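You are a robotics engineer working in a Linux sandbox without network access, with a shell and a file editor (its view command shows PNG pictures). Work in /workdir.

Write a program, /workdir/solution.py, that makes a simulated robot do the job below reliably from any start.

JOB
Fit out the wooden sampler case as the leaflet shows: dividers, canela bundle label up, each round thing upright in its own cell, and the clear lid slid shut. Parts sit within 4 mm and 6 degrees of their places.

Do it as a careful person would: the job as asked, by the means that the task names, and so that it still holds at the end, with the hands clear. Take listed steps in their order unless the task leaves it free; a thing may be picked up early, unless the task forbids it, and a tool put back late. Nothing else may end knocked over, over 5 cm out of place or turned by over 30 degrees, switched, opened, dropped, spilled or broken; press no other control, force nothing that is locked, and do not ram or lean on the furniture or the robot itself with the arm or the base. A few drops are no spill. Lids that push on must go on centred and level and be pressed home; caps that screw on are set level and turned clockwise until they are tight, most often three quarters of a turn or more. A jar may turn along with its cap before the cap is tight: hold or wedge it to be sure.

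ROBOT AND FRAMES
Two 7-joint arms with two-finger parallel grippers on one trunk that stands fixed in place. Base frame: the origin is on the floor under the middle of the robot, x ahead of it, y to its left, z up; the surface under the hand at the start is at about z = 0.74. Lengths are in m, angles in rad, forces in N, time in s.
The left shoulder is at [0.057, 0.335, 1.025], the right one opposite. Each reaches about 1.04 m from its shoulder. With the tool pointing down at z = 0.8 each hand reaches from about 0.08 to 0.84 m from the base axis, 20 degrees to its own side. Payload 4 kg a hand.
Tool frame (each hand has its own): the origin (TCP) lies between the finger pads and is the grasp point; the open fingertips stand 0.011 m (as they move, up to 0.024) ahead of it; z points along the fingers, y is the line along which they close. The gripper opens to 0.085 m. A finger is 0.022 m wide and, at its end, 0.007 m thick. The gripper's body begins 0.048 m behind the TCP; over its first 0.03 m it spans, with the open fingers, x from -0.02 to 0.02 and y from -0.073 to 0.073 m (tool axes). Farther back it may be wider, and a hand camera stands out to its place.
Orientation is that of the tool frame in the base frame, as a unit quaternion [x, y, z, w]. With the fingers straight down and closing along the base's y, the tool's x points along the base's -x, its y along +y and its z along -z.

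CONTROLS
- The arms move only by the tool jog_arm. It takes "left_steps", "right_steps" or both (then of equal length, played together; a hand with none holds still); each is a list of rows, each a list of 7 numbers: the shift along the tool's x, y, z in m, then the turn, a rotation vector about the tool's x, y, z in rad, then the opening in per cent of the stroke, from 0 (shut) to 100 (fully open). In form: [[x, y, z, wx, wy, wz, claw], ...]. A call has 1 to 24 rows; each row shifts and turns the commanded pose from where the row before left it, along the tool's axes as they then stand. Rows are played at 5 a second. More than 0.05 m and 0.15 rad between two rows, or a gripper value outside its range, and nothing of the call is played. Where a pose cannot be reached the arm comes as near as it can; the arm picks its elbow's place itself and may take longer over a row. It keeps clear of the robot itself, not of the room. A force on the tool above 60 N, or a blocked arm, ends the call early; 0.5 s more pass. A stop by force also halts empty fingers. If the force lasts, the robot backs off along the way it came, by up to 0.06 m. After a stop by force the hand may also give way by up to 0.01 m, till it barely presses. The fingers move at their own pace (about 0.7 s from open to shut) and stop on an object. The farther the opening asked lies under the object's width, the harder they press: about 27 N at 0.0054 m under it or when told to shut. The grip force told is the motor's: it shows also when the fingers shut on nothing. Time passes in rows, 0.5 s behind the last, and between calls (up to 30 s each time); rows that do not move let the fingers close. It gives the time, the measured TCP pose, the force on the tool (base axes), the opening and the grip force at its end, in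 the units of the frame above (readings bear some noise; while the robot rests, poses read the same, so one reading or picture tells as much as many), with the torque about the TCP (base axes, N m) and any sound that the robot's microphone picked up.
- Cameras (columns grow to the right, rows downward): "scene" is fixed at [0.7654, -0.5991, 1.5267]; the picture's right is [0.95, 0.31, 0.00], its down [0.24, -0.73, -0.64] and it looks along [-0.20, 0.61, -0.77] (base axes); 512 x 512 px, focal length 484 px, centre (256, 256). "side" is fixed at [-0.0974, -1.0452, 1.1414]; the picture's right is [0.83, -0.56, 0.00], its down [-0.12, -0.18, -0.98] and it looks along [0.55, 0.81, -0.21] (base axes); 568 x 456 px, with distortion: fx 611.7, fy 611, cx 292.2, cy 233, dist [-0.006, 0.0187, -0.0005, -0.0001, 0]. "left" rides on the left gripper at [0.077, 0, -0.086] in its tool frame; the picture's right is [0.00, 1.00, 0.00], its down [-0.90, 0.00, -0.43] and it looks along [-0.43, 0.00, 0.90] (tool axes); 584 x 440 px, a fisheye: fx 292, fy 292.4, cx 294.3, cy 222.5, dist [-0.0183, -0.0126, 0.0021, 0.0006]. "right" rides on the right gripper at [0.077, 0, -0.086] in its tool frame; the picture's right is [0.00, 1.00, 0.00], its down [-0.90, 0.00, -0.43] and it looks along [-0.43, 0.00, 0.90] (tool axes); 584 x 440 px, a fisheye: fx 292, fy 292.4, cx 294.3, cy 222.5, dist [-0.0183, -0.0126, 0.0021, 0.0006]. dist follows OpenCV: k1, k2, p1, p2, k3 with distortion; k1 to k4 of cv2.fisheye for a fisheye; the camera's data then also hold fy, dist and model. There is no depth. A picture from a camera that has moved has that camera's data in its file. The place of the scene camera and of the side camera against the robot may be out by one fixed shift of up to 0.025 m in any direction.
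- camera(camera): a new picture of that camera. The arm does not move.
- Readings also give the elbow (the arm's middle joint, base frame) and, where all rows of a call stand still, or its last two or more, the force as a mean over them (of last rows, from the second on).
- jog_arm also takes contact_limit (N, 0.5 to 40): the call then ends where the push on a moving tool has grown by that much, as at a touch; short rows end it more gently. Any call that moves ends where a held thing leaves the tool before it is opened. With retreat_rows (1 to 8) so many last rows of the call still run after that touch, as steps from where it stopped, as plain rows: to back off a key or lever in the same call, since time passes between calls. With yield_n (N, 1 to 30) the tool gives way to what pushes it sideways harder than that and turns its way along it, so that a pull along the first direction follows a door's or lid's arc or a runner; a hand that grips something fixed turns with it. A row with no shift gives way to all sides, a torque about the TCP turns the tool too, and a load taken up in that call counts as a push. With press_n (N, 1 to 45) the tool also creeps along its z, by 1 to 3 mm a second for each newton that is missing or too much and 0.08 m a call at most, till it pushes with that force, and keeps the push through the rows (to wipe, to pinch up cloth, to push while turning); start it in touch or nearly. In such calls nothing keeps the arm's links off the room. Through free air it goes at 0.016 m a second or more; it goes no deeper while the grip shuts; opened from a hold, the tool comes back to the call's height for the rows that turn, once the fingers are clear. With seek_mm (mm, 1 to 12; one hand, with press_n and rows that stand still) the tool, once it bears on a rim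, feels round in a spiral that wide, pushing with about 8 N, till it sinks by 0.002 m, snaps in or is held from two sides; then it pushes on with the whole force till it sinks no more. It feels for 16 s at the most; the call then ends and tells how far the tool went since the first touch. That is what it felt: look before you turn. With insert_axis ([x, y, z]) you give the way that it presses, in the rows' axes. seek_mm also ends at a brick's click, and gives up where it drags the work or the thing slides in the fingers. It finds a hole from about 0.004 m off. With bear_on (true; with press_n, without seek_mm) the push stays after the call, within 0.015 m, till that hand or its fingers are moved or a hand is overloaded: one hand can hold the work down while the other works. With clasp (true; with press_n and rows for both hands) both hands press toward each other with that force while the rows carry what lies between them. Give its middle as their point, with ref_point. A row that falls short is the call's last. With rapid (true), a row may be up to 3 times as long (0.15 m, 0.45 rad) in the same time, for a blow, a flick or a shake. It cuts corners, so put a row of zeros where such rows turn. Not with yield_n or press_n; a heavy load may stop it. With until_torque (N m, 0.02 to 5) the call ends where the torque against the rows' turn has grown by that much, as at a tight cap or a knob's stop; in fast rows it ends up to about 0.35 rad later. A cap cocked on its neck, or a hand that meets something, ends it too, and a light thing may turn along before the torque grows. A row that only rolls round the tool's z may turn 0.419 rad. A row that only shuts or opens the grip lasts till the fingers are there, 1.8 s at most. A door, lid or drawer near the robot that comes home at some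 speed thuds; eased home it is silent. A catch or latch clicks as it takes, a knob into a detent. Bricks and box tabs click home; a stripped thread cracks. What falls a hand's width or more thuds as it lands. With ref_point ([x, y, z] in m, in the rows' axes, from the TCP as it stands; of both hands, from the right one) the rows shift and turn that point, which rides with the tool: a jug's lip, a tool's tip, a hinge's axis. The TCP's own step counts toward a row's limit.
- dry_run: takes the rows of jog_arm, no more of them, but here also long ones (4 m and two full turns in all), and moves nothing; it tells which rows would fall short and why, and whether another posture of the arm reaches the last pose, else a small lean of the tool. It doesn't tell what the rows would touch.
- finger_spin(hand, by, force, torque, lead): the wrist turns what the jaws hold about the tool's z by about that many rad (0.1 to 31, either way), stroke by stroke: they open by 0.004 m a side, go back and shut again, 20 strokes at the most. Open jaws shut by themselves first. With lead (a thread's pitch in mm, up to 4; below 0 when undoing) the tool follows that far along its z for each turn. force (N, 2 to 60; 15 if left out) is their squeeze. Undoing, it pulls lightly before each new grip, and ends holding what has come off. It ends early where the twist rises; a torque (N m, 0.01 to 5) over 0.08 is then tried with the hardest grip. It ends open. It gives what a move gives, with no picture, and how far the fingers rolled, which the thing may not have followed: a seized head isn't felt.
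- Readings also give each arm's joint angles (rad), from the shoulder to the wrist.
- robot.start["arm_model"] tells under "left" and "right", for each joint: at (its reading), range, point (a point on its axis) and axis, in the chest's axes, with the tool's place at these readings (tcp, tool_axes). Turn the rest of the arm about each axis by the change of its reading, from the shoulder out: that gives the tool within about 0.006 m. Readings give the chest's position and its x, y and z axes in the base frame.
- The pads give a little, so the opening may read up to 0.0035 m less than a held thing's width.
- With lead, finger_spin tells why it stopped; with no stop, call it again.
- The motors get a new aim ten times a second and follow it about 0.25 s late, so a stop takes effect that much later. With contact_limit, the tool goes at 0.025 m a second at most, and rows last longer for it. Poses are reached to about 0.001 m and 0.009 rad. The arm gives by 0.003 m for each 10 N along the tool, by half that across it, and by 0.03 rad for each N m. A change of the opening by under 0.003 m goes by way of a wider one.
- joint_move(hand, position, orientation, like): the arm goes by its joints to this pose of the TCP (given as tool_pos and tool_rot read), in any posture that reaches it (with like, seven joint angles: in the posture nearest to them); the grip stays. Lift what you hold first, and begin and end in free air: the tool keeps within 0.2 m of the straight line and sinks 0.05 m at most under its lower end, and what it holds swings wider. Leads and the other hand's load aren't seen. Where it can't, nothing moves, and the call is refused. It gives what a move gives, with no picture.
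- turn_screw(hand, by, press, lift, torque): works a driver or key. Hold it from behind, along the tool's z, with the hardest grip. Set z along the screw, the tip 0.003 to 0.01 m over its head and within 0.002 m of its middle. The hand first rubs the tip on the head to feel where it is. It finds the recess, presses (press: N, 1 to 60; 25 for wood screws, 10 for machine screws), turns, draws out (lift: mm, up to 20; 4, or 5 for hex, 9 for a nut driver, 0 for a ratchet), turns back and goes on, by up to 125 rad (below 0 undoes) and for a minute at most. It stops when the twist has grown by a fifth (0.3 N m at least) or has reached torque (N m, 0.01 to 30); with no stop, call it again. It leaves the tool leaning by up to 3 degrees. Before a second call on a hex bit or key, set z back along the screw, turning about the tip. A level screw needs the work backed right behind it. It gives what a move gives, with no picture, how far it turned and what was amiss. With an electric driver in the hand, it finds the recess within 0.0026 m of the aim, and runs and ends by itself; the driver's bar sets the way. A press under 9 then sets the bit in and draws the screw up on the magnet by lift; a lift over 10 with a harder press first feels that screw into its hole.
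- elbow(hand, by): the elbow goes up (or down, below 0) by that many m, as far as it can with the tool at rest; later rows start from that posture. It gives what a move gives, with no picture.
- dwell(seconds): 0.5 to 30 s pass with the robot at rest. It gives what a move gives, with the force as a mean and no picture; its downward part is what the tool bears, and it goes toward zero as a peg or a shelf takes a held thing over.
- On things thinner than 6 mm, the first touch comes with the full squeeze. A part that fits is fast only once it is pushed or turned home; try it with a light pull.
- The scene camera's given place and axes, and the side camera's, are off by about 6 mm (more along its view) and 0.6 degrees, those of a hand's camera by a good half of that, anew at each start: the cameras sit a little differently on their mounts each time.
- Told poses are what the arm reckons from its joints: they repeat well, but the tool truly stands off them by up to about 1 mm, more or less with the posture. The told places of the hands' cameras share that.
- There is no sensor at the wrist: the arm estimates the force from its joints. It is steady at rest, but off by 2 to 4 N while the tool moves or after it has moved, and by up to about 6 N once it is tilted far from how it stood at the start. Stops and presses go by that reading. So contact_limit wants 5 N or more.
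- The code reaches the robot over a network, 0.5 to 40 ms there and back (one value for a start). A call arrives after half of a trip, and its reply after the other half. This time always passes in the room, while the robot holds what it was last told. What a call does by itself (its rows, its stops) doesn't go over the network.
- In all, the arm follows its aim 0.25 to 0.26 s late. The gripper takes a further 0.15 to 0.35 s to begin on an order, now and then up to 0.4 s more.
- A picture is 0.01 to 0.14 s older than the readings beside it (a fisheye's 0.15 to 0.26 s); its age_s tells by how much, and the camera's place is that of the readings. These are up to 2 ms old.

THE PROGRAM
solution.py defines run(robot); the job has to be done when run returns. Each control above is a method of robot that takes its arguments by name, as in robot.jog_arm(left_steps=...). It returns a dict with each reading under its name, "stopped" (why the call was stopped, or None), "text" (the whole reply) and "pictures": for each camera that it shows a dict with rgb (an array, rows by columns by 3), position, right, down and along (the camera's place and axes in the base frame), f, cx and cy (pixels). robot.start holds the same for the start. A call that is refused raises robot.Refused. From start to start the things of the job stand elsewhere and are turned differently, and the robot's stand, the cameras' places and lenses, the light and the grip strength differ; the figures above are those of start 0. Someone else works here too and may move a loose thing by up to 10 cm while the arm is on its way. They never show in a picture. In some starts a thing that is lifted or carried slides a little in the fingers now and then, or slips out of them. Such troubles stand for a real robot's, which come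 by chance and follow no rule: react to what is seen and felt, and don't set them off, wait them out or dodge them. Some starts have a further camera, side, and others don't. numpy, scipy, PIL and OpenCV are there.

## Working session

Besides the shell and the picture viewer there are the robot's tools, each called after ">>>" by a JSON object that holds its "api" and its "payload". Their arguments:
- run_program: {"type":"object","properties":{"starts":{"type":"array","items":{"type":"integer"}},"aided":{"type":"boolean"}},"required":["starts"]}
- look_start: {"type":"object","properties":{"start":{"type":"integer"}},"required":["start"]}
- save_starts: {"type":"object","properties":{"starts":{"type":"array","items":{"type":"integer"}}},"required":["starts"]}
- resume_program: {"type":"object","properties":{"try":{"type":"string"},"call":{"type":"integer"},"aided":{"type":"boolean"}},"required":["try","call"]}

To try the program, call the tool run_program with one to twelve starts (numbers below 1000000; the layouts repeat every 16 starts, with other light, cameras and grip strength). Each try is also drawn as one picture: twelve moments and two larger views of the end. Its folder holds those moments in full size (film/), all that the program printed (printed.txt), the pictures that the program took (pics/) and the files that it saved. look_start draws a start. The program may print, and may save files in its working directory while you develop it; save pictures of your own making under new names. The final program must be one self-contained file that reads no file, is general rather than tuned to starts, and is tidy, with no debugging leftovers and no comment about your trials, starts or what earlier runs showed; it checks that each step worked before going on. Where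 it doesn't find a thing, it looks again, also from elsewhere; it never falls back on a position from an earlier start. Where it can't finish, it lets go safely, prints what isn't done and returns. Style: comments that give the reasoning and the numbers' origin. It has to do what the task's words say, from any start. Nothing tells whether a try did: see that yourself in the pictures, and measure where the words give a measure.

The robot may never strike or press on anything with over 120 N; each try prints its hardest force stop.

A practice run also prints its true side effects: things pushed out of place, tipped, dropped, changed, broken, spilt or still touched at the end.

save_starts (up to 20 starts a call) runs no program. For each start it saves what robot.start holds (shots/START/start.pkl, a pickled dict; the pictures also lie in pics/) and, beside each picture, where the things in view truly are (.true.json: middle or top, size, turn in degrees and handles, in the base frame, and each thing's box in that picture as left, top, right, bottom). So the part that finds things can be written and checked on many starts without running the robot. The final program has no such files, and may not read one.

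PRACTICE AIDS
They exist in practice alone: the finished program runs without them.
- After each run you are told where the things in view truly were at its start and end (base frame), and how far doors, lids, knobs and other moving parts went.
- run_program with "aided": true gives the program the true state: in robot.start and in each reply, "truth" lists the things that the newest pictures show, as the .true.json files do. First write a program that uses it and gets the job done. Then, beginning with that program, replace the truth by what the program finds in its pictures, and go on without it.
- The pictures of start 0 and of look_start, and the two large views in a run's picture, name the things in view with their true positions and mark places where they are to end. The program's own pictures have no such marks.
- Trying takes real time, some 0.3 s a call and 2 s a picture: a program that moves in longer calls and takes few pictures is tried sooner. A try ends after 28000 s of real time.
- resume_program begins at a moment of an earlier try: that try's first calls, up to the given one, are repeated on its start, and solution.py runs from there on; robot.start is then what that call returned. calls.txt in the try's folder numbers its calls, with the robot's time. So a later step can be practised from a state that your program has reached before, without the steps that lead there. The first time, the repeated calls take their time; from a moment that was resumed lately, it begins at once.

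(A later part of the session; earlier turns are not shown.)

```bash
cd /workdir; ls; wc -l solution.py; python3 /tmp/lint.py; sed -n 1,120p solution.py
```

```text
dev
pics
runs
shots
solution.py
src
start0
2412 solution.py
undefined set()
2413 lines; >120: 0 >130: 0
"""Fits out the sampler case in the leaflet's order: bundle, dividers, round things, lid.

Everything is found with the two hand cameras, by fitting the parts' measured shapes to the edges and
colours in the pictures. Each part is looked at before it is taken, while it is carried and after it
has been set in; the dividers and the lid are also checked by touch. A step that fails raises a
Setback, after which the hands are freed, whatever is lost is searched for, and the work goes on from
how things lie then. Lengths are in m unless they are marked as mm.
"""
import contextlib
import functools
import itertools

import cv2
import numpy as np
from scipy.optimize import least_squares
from scipy.spatial import ConvexHull
from scipy.spatial.transform import Rotation

MM = 1e-3
DEG = np.pi / 180
TABLE = 0.74                # height of the work surface, from the task
UP = np.array([0., 0., 1.])


# ---------------------------------------------------------------- poses (4 x 4 matrices)

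def pose(position=(0, 0, 0), turn=(0, 0, 0)):
    T = np.eye(4)
    T[:3, :3] = cv2.Rodrigues(np.array(turn, float))[0]
    T[:3, 3] = position
    return T


def flat(x, y, yaw=0.0, z=TABLE):
    return pose((x, y, z), (0, 0, yaw))


def nudge(twist):
    return pose(twist[:3], twist[3:])


def stacked(turns, point, places):
    """An array of poses with these turns, which put a point of the thing at these places."""
    poses = np.tile(np.eye(4), (len(places), 1, 1))
    poses[:, :3, :3], poses[:, :3, 3] = turns.as_matrix(), places - turns.apply(point)
    return poses


def inv(T):
    out = np.eye(4)
    out[:3, :3] = T[:3, :3].T
    out[:3, 3] = -T[:3, 3] @ T[:3, :3]
    return out


def apply(T, points):
    return np.asarray(points) @ T[:3, :3].T + T[:3, 3]


def turn_of(R):
    """Rotation vector of a rotation matrix; exact also for the tiniest turns."""
    sine = np.array([R[2, 1] - R[1, 2], R[0, 2] - R[2, 0], R[1, 0] - R[0, 1]]) / 2
    if np.trace(R[:3, :3]) > 2.9999:
        return sine
    return cv2.Rodrigues(np.ascontiguousarray(R[:3, :3]))[0].ravel()


def twist_of(T):
    return np.r_[T[:3, 3], turn_of(T)]


def yaw_of(T):
    return np.arctan2(T[1, 0], T[0, 0])


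def wrap(angle, period=2 * np.pi):
    return (angle + period / 2) % period - period / 2


def unit(v):
    return v / np.maximum(np.linalg.norm(v, axis=-1, keepdims=True), 1e-12)


def lifted(T, height):
    return pose(height * UP) @ T


# ---------------------------------------------------------------- shapes

def box(x0, x1, y0, y1, z0, z1):
    (x0, x1), (y0, y1) = sorted((x0, x1)), sorted((y0, y1))
    return [(x0, y0), (x1, y0), (x1, y1), (x0, y1)], z0, z1


def drum(radius, z0, z1, sides=28):
    angles = np.arange(sides) * 2 * np.pi / sides
    return np.c_[np.cos(angles), np.sin(angles)] * radius / np.cos(np.pi / sides), z0, z1


class Shape:
    """A union of convex prisms (outline, from, to; in mm) drawn out along the third of `axes`.

    One description serves three ends: clearance, lines of sight and the edges a camera sees.
    With `limbs`, the lines along a round side count as edges where they form the outline.
    """

    def __init__(self, prisms, bevel=0.0, step=4, least=1, axes=np.eye(3), limbs=False, trusted=lambda points: True):
        self.bevel = bevel * MM
        self.planes, self.parts, edges = [], [], []
        for outline, z0, z1 in prisms:
            skin = []
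            corners = np.array(outline, float)
            ahead = np.roll(corners, -1, 0)
            if np.sum(corners[:, 0] * ahead[:, 1] - corners[:, 1] * ahead[:, 0]) < 0:
                corners = corners[::-1]
            corners = np.c_[corners, np.zeros(len(corners))]
            sides = np.roll(corners, -1, 0) - corners
            normals = unit(np.cross(sides, UP))
            self.planes.append((np.r_[normals, [UP, -UP]] @ axes,
                                np.r_[np.sum(normals * corners, 1), z1, -z0] * MM))
```

>>> {"api": "run_program", "payload": {"starts": [208,209,210,211,212,213,214,215]}}

```text
start 208: the program ran to its end; ended at 496 s after 291 calls; force stops 0; side effects: none; picture: runs/031_start208/film.png
truly, at the start (base frame, m): wooden sampler case middle [0.62, 0.006, 0.768], turned 24.0 degrees; plain long divider middle [0.706, 0.334, 0.76], turned -83.0 degrees; slotted long divider middle [0.67, 0.33, 0.76], turned -83.0 degrees; short divider middle [0.634, 0.326, 0.76], turned -83.0 degrees; short divider middle [0.598, 0.321, 0.76], turned -83.0 degrees; copal resin tin middle [0.511, 0.448, 0.756], turned 83.0 degrees; mirra resin tin middle [0.421, 0.231, 0.756], turned -121.0 degrees; rosa resin tin middle [0.437, 0.092, 0.756], turned -15.0 degrees; champa cone tub middle [0.539, 0.172, 0.758], turned -95.0 degrees; clay cone burner middle [0.484, 0.339, 0.755], turned 93.0 degrees; pino cone tub middle [0.776, 0.376, 0.758], turned 115.0 degrees; canela bar bundle middle [0.761, -0.205, 0.757], turned -86.0 degrees; clear sliding lid middle [0.531, -0.276, 0.749], turned 123.0 degrees; divider holder middle [0.652, 0.328, 0.748], turned -83.0 degrees
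truly, at the end (base frame, m): wooden sampler case middle [0.619, 0.007, 0.768], turned 24.0 degrees; plain long divider middle [0.604, 0.041, 0.758], turned 24.0 degrees; slotted long divider middle [0.627, -0.012, 0.758], turned 24.0 degrees; short divider middle [0.599, -0.025, 0.758], turned -66.0 degrees; short divider middle [0.656, 0.001, 0.758], turned -65.0 degrees; copal resin tin middle [0.559, -0.01, 0.762], turned 51.0 degrees; mirra resin tin middle [0.616, 0.015, 0.762], turned -170.0 degrees; rosa resin tin middle [0.672, 0.041, 0.762], turned 1.0 degrees; champa cone tub middle [0.583, -0.062, 0.764], turned 176.0 degrees; clay cone burner middle [0.639, -0.037, 0.761], turned 58.0 degrees; pino cone tub middle [0.696, -0.011, 0.764], turned 88.0 degrees; canela bar bundle middle [0.596, 0.06, 0.763], turned -66.0 degrees; clear sliding lid middle [0.622, 0.003, 0.795], turned 24.0 degrees; rosa bar bundle middle [0.513, -0.687, 0.753], turned -90.0 degrees; pino bar bundle middle [0.513, -0.753, 0.753], turned -90.0 degrees; divider holder middle [0.652, 0.328, 0.748], turned -84.0 degrees
The case is fitted out and shut.

start 209: the program ran to its end; ended at 624 s after 339 calls; force stops 0; side effects: none; picture: runs/031_start209/film.png
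truly, at the start (base frame, m): wooden sampler case middle [0.519, 0.108, 0.768], turned -64.0 degrees; plain long divider middle [0.666, 0.402, 0.76], turned -87.0 degrees; slotted long divider middle [0.63, 0.4, 0.76], turned -87.0 degrees; short divider middle [0.594, 0.399, 0.76], turned -87.0 degrees; short divider middle [0.558, 0.397, 0.76], turned -87.0 degrees; copal resin tin middle [0.579, 0.293, 0.756], turned -24.0 degrees; mirra resin tin middle [0.523, 0.536, 0.756], turned -109.0 degrees; rosa resin tin middle [0.448, 0.518, 0.756], turned 62.0 degrees; champa cone tub middle [0.712, 0.18, 0.758], turned 152.0 degrees; clay cone burner middle [0.469, 0.353, 0.755], turned -76.0 degrees; pino cone tub middle [0.451, 0.452, 0.758], turned 173.0 degrees; canela bar bundle middle [0.68, -0.171, 0.757], turned -68.0 degrees; clear sliding lid middle [0.492, -0.161, 0.749], turned -92.0 degrees; divider holder middle [0.612, 0.399, 0.748], turned -87.0 degrees
truly, at the end (base frame, m): wooden sampler case middle [0.52, 0.108, 0.768], turned -64.0 degrees; plain long divider middle [0.554, 0.124, 0.758], turned 116.0 degrees; slotted long divider middle [0.502, 0.099, 0.758], turned 116.0 degrees; short divider middle [0.488, 0.128, 0.758], turned -154.0 degrees; short divider middle [0.516, 0.071, 0.758], turned -153.0 degrees; copal resin tin middle [0.499, 0.17, 0.762], turned -81.0 degrees; mirra resin tin middle [0.528, 0.112, 0.762], turned -136.0 degrees; rosa resin tin middle [0.556, 0.055, 0.762], turned 45.0 degrees; champa cone tub middle [0.449, 0.143, 0.764], turned 51.0 degrees; clay cone burner middle [0.477, 0.086, 0.761], turned -82.0 degrees; pino cone tub middle [0.505, 0.031, 0.764], turned 73.0 degrees; canela bar bundle middle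 [0.571, 0.134, 0.763], turned 26.0 degrees; clear sliding lid middle [0.517, 0.106, 0.795], turned -64.0 degrees; rosa bar bundle middle [0.513, -0.637, 0.753], turned -90.0 degrees; pino bar bundle middle [0.513, -0.703, 0.753], turned -90.0 degrees; divider holder middle [0.611, 0.399, 0.748], turned -87.0 degrees
Setback: the left short divider has slipped out.
Setback: the left arm stopped: stopped in row 2 (left hand): the held thing left the tool; the commanded pose is now the measured one.
Setback: the rosa tin has slipped out.
The case is fitted out and shut.

start 210: the program ran to its end; ended at 583 s after 338 calls; force stops 0; side effects: none; picture: runs/031_start210/film.png
truly, at the start (base frame, m): wooden sampler case middle [0.678, 0.021, 0.768], turned -92.0 degrees; plain long divider middle [0.661, 0.25, 0.76], turned -69.0 degrees; slotted long divider middle [0.627, 0.237, 0.76], turned -69.0 degrees; short divider middle [0.594, 0.224, 0.76], turned -69.0 degrees; short divider middle [0.56, 0.211, 0.76], turned -69.0 degrees; copal resin tin middle [0.576, 0.417, 0.756], turned -32.0 degrees; mirra resin tin middle [0.469, 0.344, 0.756], turned 23.0 degrees; rosa resin tin middle [0.461, 0.031, 0.756], turned 15.0 degrees; champa cone tub middle [0.484, 0.141, 0.758], turned -29.0 degrees; clay cone burner middle [0.484, 0.253, 0.755], turned 1.0 degrees; pino cone tub middle [0.546, 0.063, 0.758], turned 75.0 degrees; canela bar bundle middle [0.762, -0.295, 0.757], turned 118.0 degrees; clear sliding lid middle [0.492, -0.206, 0.749], turned -179.0 degrees; divider holder middle [0.61, 0.23, 0.748], turned -69.0 degrees
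truly, at the end (base frame, m): wooden sampler case middle [0.598, 0.018, 0.768], turned -93.0 degrees; plain long divider middle [0.635, 0.016, 0.758], turned -93.0 degrees; slotted long divider middle [0.578, 0.019, 0.758], turned -93.0 degrees; short divider middle [0.579, 0.05, 0.758], turned -3.0 degrees; short divider middle [0.576, -0.012, 0.758], turned -3.0 degrees; copal resin tin middle [0.609, 0.081, 0.762], turned -101.0 degrees; mirra resin tin middle [0.606, 0.018, 0.762], turned -6.0 degrees; rosa resin tin middle [0.602, -0.046, 0.762], turned 62.0 degrees; champa cone tub middle [0.554, 0.083, 0.764], turned -40.0 degrees; clay cone burner middle [0.549, 0.022, 0.761], turned -17.0 degrees; pino cone tub middle [0.547, -0.041, 0.764], turned -70.0 degrees; canela bar bundle middle [0.656, 0.015, 0.763], turned 176.0 degrees; clear sliding lid middle [0.593, 0.018, 0.795], turned -93.0 degrees; rosa bar bundle middle [0.513, -0.737, 0.753], turned -90.0 degrees; divider holder middle [0.61, 0.23, 0.748], turned -69.0 degrees; pino bar bundle middle [0.513, -0.803, 0.753], turned -90.0 degrees
The case is fitted out and shut.

start 211: the program ran to its end; ended at 508 s after 295 calls; force stops 0; side effects: none; picture: runs/031_start211/film.png
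truly, at the start (base frame, m): wooden sampler case middle [0.559, 0.012, 0.768], turned -94.0 degrees; plain long divider middle [0.581, 0.31, 0.76], turned -79.0 degrees; slotted long divider middle [0.546, 0.304, 0.76], turned -79.0 degrees; short divider middle [0.511, 0.297, 0.76], turned -79.0 degrees; short divider middle [0.475, 0.291, 0.76], turned -79.0 degrees; copal resin tin middle [0.357, 0.209, 0.756], turned 117.0 degrees; mirra resin tin middle [0.421, 0.119, 0.756], turned 14.0 degrees; rosa resin tin middle [0.367, 0.455, 0.756], turned 43.0 degrees; champa cone tub middle [0.472, 0.196, 0.758], turned 32.0 degrees; clay cone burner middle [0.374, 0.373, 0.755], turned 104.0 degrees; pino cone tub middle [0.396, -0.106, 0.758], turned 157.0 degrees; canela bar bundle middle [0.631, -0.227, 0.757], turned 177.0 degrees; clear sliding lid middle [0.443, -0.259, 0.749], turned -78.0 degrees; divider holder middle [0.528, 0.3, 0.748], turned -79.0 degrees; leaflet middle [0.768, 0.009, 0.873], turned -90.0 degrees
truly, at the end (base frame, m): wooden sampler case middle [0.562, 0.009, 0.768], turned -95.0 degrees; plain long divider middle [0.599, 0.006, 0.758], turned -94.0 degrees; slotted long divider middle [0.542, 0.011, 0.758], turned -95.0 degrees; short divider middle [0.544, 0.042, 0.758], turned -5.0 degrees; short divider middle [0.54, -0.021, 0.758], turned -4.0 degrees; copal resin tin middle [0.576, 0.071, 0.762], turned 94.0 degrees; mirra resin tin middle [0.572, 0.009, 0.762], turned 10.0 degrees; rosa resin tin middle [0.566, -0.055, 0.762], turned -177.0 degrees; champa cone tub middle [0.519, 0.076, 0.764], turned 50.0 degrees; clay cone burner middle [0.514, 0.013, 0.761], turned 69.0 degrees; pino cone tub middle [0.509, -0.05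, 0.764], turned 147.0 degrees; canela bar bundle middle [0.62, 0.004, 0.763], turned 176.0 degrees; clear sliding lid middle [0.558, 0.01, 0.795], turned -95.0 degrees; divider holder middle [0.528, 0.3, 0.748], turned -80.0 degrees; rosa bar bundle middle [0.413, -0.737, 0.753], turned -90.0 degrees; pino bar bundle middle [0.413, -0.803, 0.753], turned -90.0 degrees
The case is fitted out and shut.

start 212: the program ran to its end; ended at 511 s after 288 calls; force stops 0; side effects: none; picture: runs/031_start212/film.png
truly, at the start (base frame, m): wooden sampler case middle [0.444, 0.056, 0.768], turned 179.0 degrees; plain long divider middle [0.66, 0.353, 0.76], turned -75.0 degrees; slotted long divider middle [0.625, 0.344, 0.76], turned -75.0 degrees; short divider middle [0.591, 0.334, 0.76], turned -75.0 degrees; short divider middle [0.556, 0.325, 0.76], turned -75.0 degrees; copal resin tin middle [0.428, 0.254, 0.756], turned 50.0 degrees; mirra resin tin middle [0.527, 0.188, 0.756], turned 89.0 degrees; rosa resin tin middle [0.64, 0.148, 0.756], turned -106.0 degrees; champa cone tub middle [0.664, 0.072, 0.758], turned -123.0 degrees; clay cone burner middle [0.495, 0.446, 0.755], turned 1.0 degrees; pino cone tub middle [0.391, 0.426, 0.758], turned -161.0 degrees; canela bar bundle middle [0.62, -0.131, 0.757], turned -12.0 degrees; clear sliding lid middle [0.442, -0.185, 0.749], turned 81.0 degrees; divider holder middle [0.608, 0.339, 0.748], turned -75.0 degrees
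truly, at the end (base frame, m): wooden sampler case middle [0.443, 0.058, 0.768], turned 179.0 degrees; plain long divider middle [0.442, 0.021, 0.758], turned -1.0 degrees; slotted long divider middle [0.443, 0.078, 0.758], turned -1.0 degrees; short divider middle [0.474, 0.078, 0.758], turned -91.0 degrees; short divider middle [0.411, 0.078, 0.758], turned -91.0 degrees; copal resin tin middle [0.505, 0.049, 0.762], turned 25.0 degrees; mirra resin tin middle [0.442, 0.05, 0.762], turned 88.0 degrees; rosa resin tin middle [0.379, 0.051, 0.762], turned -118.0 degrees; champa cone tub middle [0.507, 0.104, 0.764], turned -102.0 degrees; clay cone burner middle [0.444, 0.106, 0.761], turned -73.0 degrees; pino cone tub middle [0.38, 0.106, 0.764], turned 132.0 degrees; canela bar bundle middle [0.441, 0.0, 0.763], turned -91.0 degrees; clear sliding lid middle [0.443, 0.062, 0.795], turned 179.0 degrees; rosa bar bundle middle [0.463, -0.687, 0.753], turned -90.0 degrees; divider holder middle [0.607, 0.339, 0.748], turned -75.0 degrees; pino bar bundle middle [0.463, -0.753, 0.753], turned -90.0 degrees
The case is fitted out and shut.

start 213: the program ran to its end; ended at 557 s after 305 calls; force stops 0; side effects: none; picture: runs/031_start213/film.png
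truly, at the start (base frame, m): wooden sampler case middle [0.56, -0.024, 0.768], turned -95.0 degrees; plain long divider middle [0.598, 0.299, 0.76], turned -84.0 degrees; slotted long divider middle [0.562, 0.295, 0.76], turned -84.0 degrees; short divider middle [0.526, 0.291, 0.76], turned -84.0 degrees; short divider middle [0.491, 0.288, 0.76], turned -84.0 degrees; copal resin tin middle [0.393, 0.234, 0.756], turned 37.0 degrees; mirra resin tin middle [0.507, 0.141, 0.756], turned -139.0 degrees; rosa resin tin middle [0.423, -0.022, 0.756], turned 84.0 degrees; champa cone tub middle [0.347, 0.018, 0.758], turned 3.0 degrees; clay cone burner middle [0.599, 0.442, 0.755], turned 121.0 degrees; pino cone tub middle [0.382, 0.108, 0.758], turned 160.0 degrees; canela bar bundle middle [0.704, -0.279, 0.757], turned 105.0 degrees; clear sliding lid middle [0.402, -0.303, 0.749], turned 41.0 degrees; divider holder middle [0.544, 0.293, 0.748], turned -84.0 degrees; leaflet middle [0.784, 0.013, 0.873], turned -90.0 degrees
truly, at the end (base frame, m): wooden sampler case middle [0.559, -0.024, 0.768], turned -95.0 degrees; plain long divider middle [0.596, -0.027, 0.758], turned -95.0 degrees; slotted long divider middle [0.54, -0.022, 0.758], turned -95.0 degrees; short divider middle [0.542, 0.009, 0.758], turned -5.0 degrees; short divider middle [0.537, -0.054, 0.758], turned -5.0 degrees; copal resin tin middle [0.573, 0.039, 0.762], turned -13.0 degrees; mirra resin tin middle [0.567, -0.024, 0.762], turned -51.0 degrees; rosa resin tin middle [0.561, -0.088, 0.762], turned 129.0 degrees; champa cone tub middle [0.518, 0.042, 0.764], turned 94.0 degrees; clay cone burner middle [0.511, -0.019, 0.761], turned 131.0 degrees; pino cone tub middle [0.505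, -0.082, 0.764], turned 177.0 degrees; canela bar bundle middle [0.618, -0.03, 0.763], turned 175.0 degrees; clear sliding lid middle [0.555, -0.024, 0.795], turned -95.0 degrees; divider holder middle [0.544, 0.293, 0.748], turned -84.0 degrees; rosa bar bundle middle [0.413, -0.737, 0.753], turned -90.0 degrees; pino bar bundle middle [0.413, -0.803, 0.753], turned -90.0 degrees
Setback: the plain long divider has slipped out.
The case is fitted out and shut.

start 214: the program ran to its end; ended at 631 s after 362 calls; force stops 0; side effects: none; picture: runs/031_start214/film.png
truly, at the start (base frame, m): wooden sampler case middle [0.72, -0.024, 0.768], turned -94.0 degrees; plain long divider middle [0.722, 0.254, 0.76], turned -92.0 degrees; slotted long divider middle [0.686, 0.255, 0.76], turned -92.0 degrees; short divider middle [0.65, 0.256, 0.76], turned -92.0 degrees; short divider middle [0.614, 0.257, 0.76], turned -92.0 degrees; copal resin tin middle [0.549, -0.036, 0.756], turned 174.0 degrees; mirra resin tin middle [0.5, 0.264, 0.756], turned 63.0 degrees; rosa resin tin middle [0.513, 0.197, 0.756], turned 1.0 degrees; champa cone tub middle [0.867, 0.286, 0.758], turned -158.0 degrees; clay cone burner middle [0.617, 0.149, 0.755], turned 77.0 degrees; pino cone tub middle [0.546, 0.037, 0.758], turned -123.0 degrees; canela bar bundle middle [0.758, -0.331, 0.757], turned -33.0 degrees; clear sliding lid middle [0.557, -0.26, 0.749], turned -169.0 degrees; divider holder middle [0.668, 0.255, 0.748], turned -92.0 degrees
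truly, at the end (base frame, m): wooden sampler case middle [0.598, 0.001, 0.768], turned -93.0 degrees; plain long divider middle [0.634, -0.001, 0.758], turned -93.0 degrees; slotted long divider middle [0.578, 0.002, 0.758], turned -93.0 degrees; short divider middle [0.579, 0.033, 0.758], turned -3.0 degrees; short divider middle [0.576, -0.03, 0.758], turned -3.0 degrees; copal resin tin middle [0.612, 0.064, 0.762], turned -122.0 degrees; mirra resin tin middle [0.607, 0.0, 0.762], turned 66.0 degrees; rosa resin tin middle [0.603, -0.062, 0.762], turned -27.0 degrees; champa cone tub middle [0.553, 0.066, 0.764], turned 11.0 degrees; clay cone burner middle [0.55, 0.003, 0.761], turned 136.0 degrees; pino cone tub middle [0.547, -0.059, 0.764], turned -119.0 degrees; canela bar bundle middle [0.655, -0.002, 0.763], turned -3.0 degrees; clear sliding lid middle [0.593, 0.001, 0.795], turned -93.0 degrees; rosa bar bundle middle [0.563, -0.737, 0.753], turned -90.0 degrees; divider holder middle [0.667, 0.256, 0.748], turned -92.0 degrees; pino bar bundle middle [0.563, -0.803, 0.753], turned -90.0 degrees
The case is fitted out and shut.

start 215: the program ran to its end; ended at 510 s after 294 calls; force stops 0; side effects: none; picture: runs/031_start215/film.png
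truly, at the start (base frame, m): wooden sampler case middle [0.545, 0.013, 0.768], turned -90.0 degrees; plain long divider middle [0.552, 0.307, 0.76], turned -84.0 degrees; slotted long divider middle [0.516, 0.303, 0.76], turned -84.0 degrees; short divider middle [0.48, 0.299, 0.76], turned -84.0 degrees; short divider middle [0.445, 0.295, 0.76], turned -84.0 degrees; copal resin tin middle [0.362, -0.132, 0.756], turned -39.0 degrees; mirra resin tin middle [0.602, 0.194, 0.756], turned 81.0 degrees; rosa resin tin middle [0.4, 0.059, 0.756], turned 62.0 degrees; champa cone tub middle [0.527, 0.162, 0.758], turned 95.0 degrees; clay cone burner middle [0.395, 0.128, 0.755], turned -72.0 degrees; pino cone tub middle [0.327, 0.186, 0.758], turned 129.0 degrees; canela bar bundle middle [0.512, -0.146, 0.757], turned -86.0 degrees; clear sliding lid middle [0.517, -0.338, 0.749], turned 178.0 degrees; divider holder middle [0.498, 0.301, 0.748], turned -84.0 degrees; leaflet middle [0.784, 0.013, 0.873], turned -90.0 degrees
truly, at the end (base frame, m): wooden sampler case middle [0.544, 0.013, 0.768], turned -90.0 degrees; plain long divider middle [0.581, 0.012, 0.758], turned -90.0 degrees; slotted long divider middle [0.524, 0.013, 0.758], turned -90.0 degrees; short divider middle [0.524, 0.044, 0.758], turned -1.0 degrees; short divider middle [0.523, -0.019, 0.758], turned 0.0 degrees; copal resin tin middle [0.552, 0.075, 0.762], turned -16.0 degrees; mirra resin tin middle [0.552, 0.013, 0.762], turned 82.0 degrees; rosa resin tin middle [0.553, -0.05, 0.762], turned 53.0 degrees; champa cone tub middle [0.497, 0.076, 0.764], turned -18.0 degrees; clay cone burner middle [0.494, 0.013, 0.761], turned -75.0 degrees; pino cone tub middle [0.495, -0.05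, 0.764], turned -164.0 degrees; canela bar bundle middle [0.602, 0.012, 0.763], turned 0.0 degrees; clear sliding lid middle [0.54, 0.013, 0.795], turned -90.0 degrees; divider holder middle [0.498, 0.301, 0.748], turned -84.0 degrees; rosa bar bundle middle [0.413, -0.737, 0.753], turned -90.0 degrees; pino bar bundle middle [0.413, -0.803, 0.753], turned -90.0 degrees
The case is fitted out and shut.
```

```bash
cd /workdir; ls runs/031_start209; cat runs/031_start209/printed.txt | head -20; cat > /tmp/chk.py <<'E'
import sys,re,numpy as np
# reads "N: truly, at the end ..." lines from stdin
P={'plain long divider':(0,37.2,758,0),'slotted long divider':(0,-20.4,758,0),'copal resin tin':(-63.3,8.5,762,None),'mirra resin tin':(0,8.5,762,None),'rosa resin tin':(63.3,8.5,762,None),
'champa cone tub':(-63.3,-48.5,764,None),'clay cone burner':(0,-48.5,761,None),'pino cone tub':(63.3,-48.5,764,None),'canela bar bundle':(0,58,763,90),'clear sliding lid':(0,-4,795,0)}
for line in sys.stdin:
    if 'middle' not in line: continue
    tag=line.split(':')[0]
    it=re.findall(r'([a-z ]+) middle \[([^\]]+)\], turned ([-\d.]+)',line)
    it=[(n.strip(),np.array(eval(p))*1e3,float(a)) for n,p,a in it]
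    c=[x for x in it if 'case' in x[0]][0]
    a=np.radians(c[2]);R=np.array([[np.cos(a),np.sin(a)],[-np.sin(a),np.cos(a)]])
    out=[]
    for n,p,t in it:
        q=R@(p[:2]-c[1][:2])
        if n=='short divider': w=(31.6*np.sign(q[0]),-20,758,90)
        elif n in P: w=P[n]
        else: continue
        d=np.hypot(q[0]-w[0],q[1]-w[1]); dz=p[2]-w[2]
        da=0 if w[3] is None else (t-c[2]-w[3]+90)%180-90
        out.append((d,dz,da,n))
    print(tag,len(out),'max d %.1f (%s)'%(max(o[0] for o in out),max(out)[3]),'max dz %.0f'%max(abs(o[1]) for o in out),'max da %.0f'%max(abs(o[2]) for o in out), ' '.join('%.1f'%o[0] for o in out))
E
python3 /tmp/chk.py <<'E'
208: wooden sampler case middle [0.619, 0.007, 0.768], turned 24.0 degrees; plain long divider middle [0.604, 0.041, 0.758], turned 24.0 degrees; slotted long divider middle [0.627, -0.012, 0.758], turned 24.0 degrees; short divider middle [0.599, -0.025, 0.758], turned -66.0 degrees; short divider middle [0.656, 0.001, 0.758], turned -65.0 degrees; copal resin tin middle [0.559, -0.01, 0.762], turned 51.0 degrees; mirra resin tin middle [0.616, 0.015, 0.762], turned -170.0 degrees; rosa resin tin middle [0.672, 0.041, 0.762], turned 1.0 degrees; champa cone tub middle [0.583, -0.062, 0.764], turned 176.0 degrees; clay cone burner middle [0.639, -0.037, 0.761], turned 58.0 degrees; pino cone tub middle [0.696, -0.011, 0.764], turned 88.0 degrees; canela bar bundle middle [0.596, 0.06, 0.763], turned -66.0 degrees; clear sliding lid middle [0.622, 0.003, 0.795], turned 24.0 degrees
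209: wooden sampler case middle [0.52, 0.108, 0.768], turned -64.0 degrees; plain long divider middle [0.554, 0.124, 0.758], turned 116.0 degrees; slotted long divider middle [0.502, 0.099, 0.758], turned 116.0 degrees; short divider middle [0.488, 0.128, 0.758], turned -154.0 degrees; short divider middle [0.516, 0.071, 0.758], turned -153.0 degrees; copal resin tin middle [0.499, 0.17, 0.762], turned -81.0 degrees; mirra resin tin middle [0.528, 0.112, 0.762], turned -136.0 degrees; rosa resin tin middle [0.556, 0.055, 0.762], turned 45.0 degrees; champa cone tub middle [0.449, 0.143, 0.764], turned 51.0 degrees; clay cone burner middle [0.477, 0.086, 0.761], turned -82.0 degrees; pino cone tub middle [0.505, 0.031, 0.764], turned 73.0 degrees; canela bar bundle middle [0.571, 0.134, 0.763], turned 26.0 degrees; clear sliding lid middle [0.517, 0.106, 0.795], turned -64.0 degrees
210: wooden sampler case middle [0.598, 0.018, 0.768], turned -93.0 degrees; plain long divider middle [0.635, 0.016, 0.758], turned -93.0 degrees; slotted long divider middle [0.578, 0.019, 0.758], turned -93.0 degrees; short divider middle [0.579, 0.05, 0.758], turned -3.0 degrees; short divider middle [0.576, -0.012, 0.758], turned -3.0 degrees; copal resin tin middle [0.609, 0.081, 0.762], turned -101.0 degrees; mirra resin tin middle [0.606, 0.018, 0.762], turned -6.0 degrees; rosa resin tin middle [0.602, -0.046, 0.762], turned 62.0 degrees; champa cone tub middle [0.554, 0.083, 0.764], turned -40.0 degrees; clay cone burner middle [0.549, 0.022, 0.761], turned -17.0 degrees; pino cone tub middle [0.547, -0.041, 0.764], turned -70.0 degrees; canela bar bundle middle [0.656, 0.015, 0.763], turned 176.0 degrees; clear sliding lid middle [0.593, 0.018, 0.795], turned -93.0 degrees
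211: wooden sampler case middle [0.562, 0.009, 0.768], turned -95.0 degrees; plain long divider middle [0.599, 0.006, 0.758], turned -94.0 degrees; slotted long divider middle [0.542, 0.011, 0.758], turned -95.0 degrees; short divider middle [0.544, 0.042, 0.758], turned -5.0 degrees; short divider middle [0.54, -0.021, 0.758], turned -4.0 degrees; copal resin tin middle [0.576, 0.071, 0.762], turned 94.0 degrees; mirra resin tin middle [0.572, 0.009, 0.762], turned 10.0 degrees; rosa resin tin middle [0.566, -0.055, 0.762], turned -177.0 degrees; champa cone tub middle [0.519, 0.076, 0.764], turned 50.0 degrees; clay cone burner middle [0.514, 0.013, 0.761], turned 69.0 degrees; pino cone tub middle [0.509, -0.05, 0.764], turned 147.0 degrees; canela bar bundle middle [0.62, 0.004, 0.763], turned 176.0 degrees; clear sliding lid middle [0.558, 0.01, 0.795], turned -95.0 degrees
212: wooden sampler case middle [0.443, 0.058, 0.768], turned 179.0 degrees; plain long divider middle [0.442, 0.021, 0.758], turned -1.0 degrees; slotted long divider middle [0.443, 0.078, 0.758], turned -1.0 degrees; short divider middle [0.474, 0.078, 0.758], turned -91.0 degrees; short divider middle [0.411, 0.078, 0.758], turned -91.0 degrees; copal resin tin middle [0.505, 0.049, 0.762], turned 25.0 degrees; mirra resin tin middle [0.442, 0.05, 0.762], turned 88.0 degrees; rosa resin tin middle [0.379, 0.051, 0.762], turned -118.0 degrees; champa cone tub middle [0.507, 0.104, 0.764], turned -102.0 degrees; clay cone burner middle [0.444, 0.106, 0.761], turned -73.0 degrees; pino cone tub middle [0.38, 0.106, 0.764], turned 132.0 degrees; canela bar bundle middle [0.441, 0.0, 0.763], turned -91.0 degrees; clear sliding lid middle [0.443, 0.062, 0.795], turned 179.0 degrees
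213: wooden sampler case middle [0.559, -0.024, 0.768], turned -95.0 degrees; plain long divider middle [0.596, -0.027, 0.758], turned -95.0 degrees; slotted long divider middle [0.54, -0.022, 0.758], turned -95.0 degrees; short divider middle [0.542, 0.009, 0.758], turned -5.0 degrees; short divider middle [0.537, -0.054, 0.758], turned -5.0 degrees; copal resin tin middle [0.573, 0.039, 0.762], turned -13.0 degrees; mirra resin tin middle [0.567, -0.024, 0.762], turned -51.0 degrees; rosa resin tin middle [0.561, -0.088, 0.762], turned 129.0 degrees; champa cone tub middle [0.518, 0.042, 0.764], turned 94.0 degrees; clay cone burner middle [0.511, -0.019, 0.761], turned 131.0 degrees; pino cone tub middle [0.505, -0.082, 0.764], turned 177.0 degrees; canela bar bundle middle [0.618, -0.03, 0.763], turned 175.0 degrees; clear sliding lid middle [0.555, -0.024, 0.795], turned -95.0 degrees
214: wooden sampler case middle [0.598, 0.001, 0.768], turned -93.0 degrees; plain long divider middle [0.634, -0.001, 0.758], turned -93.0 degrees; slotted long divider middle [0.578, 0.002, 0.758], turned -93.0 degrees; short divider middle [0.579, 0.033, 0.758], turned -3.0 degrees; short divider middle [0.576, -0.03, 0.758], turned -3.0 degrees; copal resin tin middle [0.612, 0.064, 0.762], turned -122.0 degrees; mirra resin tin middle [0.607, 0.0, 0.762], turned 66.0 degrees; rosa resin tin middle [0.603, -0.062, 0.762], turned -27.0 degrees; champa cone tub middle [0.553, 0.066, 0.764], turned 11.0 degrees; clay cone burner middle [0.55, 0.003, 0.761], turned 136.0 degrees; pino cone tub middle [0.547, -0.059, 0.764], turned -119.0 degrees; canela bar bundle middle [0.655, -0.002, 0.763], turned -3.0 degrees; clear sliding lid middle [0.593, 0.001, 0.795], turned -93.0 degrees
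215: wooden sampler case middle [0.544, 0.013, 0.768], turned -90.0 degrees; plain long divider middle [0.581, 0.012, 0.758], turned -90.0 degrees; slotted long divider middle [0.524, 0.013, 0.758], turned -90.0 degrees; short divider middle [0.524, 0.044, 0.758], turned -1.0 degrees; short divider middle [0.523, -0.019, 0.758], turned 0.0 degrees; copal resin tin middle [0.552, 0.075, 0.762], turned -16.0 degrees; mirra resin tin middle [0.552, 0.013, 0.762], turned 82.0 degrees; rosa resin tin middle [0.553, -0.05, 0.762], turned 53.0 degrees; champa cone tub middle [0.497, 0.076, 0.764], turned -18.0 degrees; clay cone burner middle [0.494, 0.013, 0.761], turned -75.0 degrees; pino cone tub middle [0.495, -0.05, 0.764], turned -164.0 degrees; canela bar bundle middle [0.602, 0.012, 0.763], turned 0.0 degrees; clear sliding lid middle [0.54, 0.013, 0.795], turned -90.0 degrees
E
```

```text
calls.txt
film
film.png
pics
printed.txt
solution.py
Setback: the left short divider has slipped out.
Setback: the left arm stopped: stopped in row 2 (left hand): the held thing left the tool; the commanded pose is now the measured one.
Setback: the rosa tin has slipped out.
The case is fitted out and shut.
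208 12 max d 2.4 (champa cone tub) max dz 0 max da 1 0.1 0.5 1.1 0.6 1.6 0.5 1.5 2.4 0.4 0.8 0.6 1.4
209 12 max d 1.6 (copal resin tin) max dz 0 max da 1 0.6 0.3 0.4 0.2 1.6 0.5 0.6 0.7 0.9 1.4 1.3 0.6
210 12 max d 1.8 (pino cone tub) max dz 0 max da 1 0.2 0.4 0.9 0.6 0.8 0.7 1.2 1.3 1.6 1.8 0.1 1.0
211 12 max d 1.7 (mirra resin tin) max dz 0 max da 1 0.2 0.4 0.9 0.7 0.3 1.7 1.1 0.4 0.4 0.8 0.2 0.7
212 12 max d 1.7 (pino cone tub) max dz 0 max da 0 0.4 0.5 1.1 0.9 1.3 1.0 0.7 1.4 0.5 1.7 1.0 0.1
213 12 max d 2.2 (champa cone tub) max dz 0 max da 0 0.2 1.3 0.3 0.7 0.7 0.9 1.0 2.2 0.8 0.8 1.5 0.3
214 12 max d 2.2 (copal resin tin) max dz 0 max da 0 1.2 0.4 0.9 0.6 2.2 0.8 0.7 0.8 0.7 1.0 0.9 1.0
215 12 max d 1.5 (champa cone tub) max dz 0 max da 1 1.0 0.4 0.6 1.1 1.4 0.5 0.6 1.5 1.5 0.6 1.0 0.0
```

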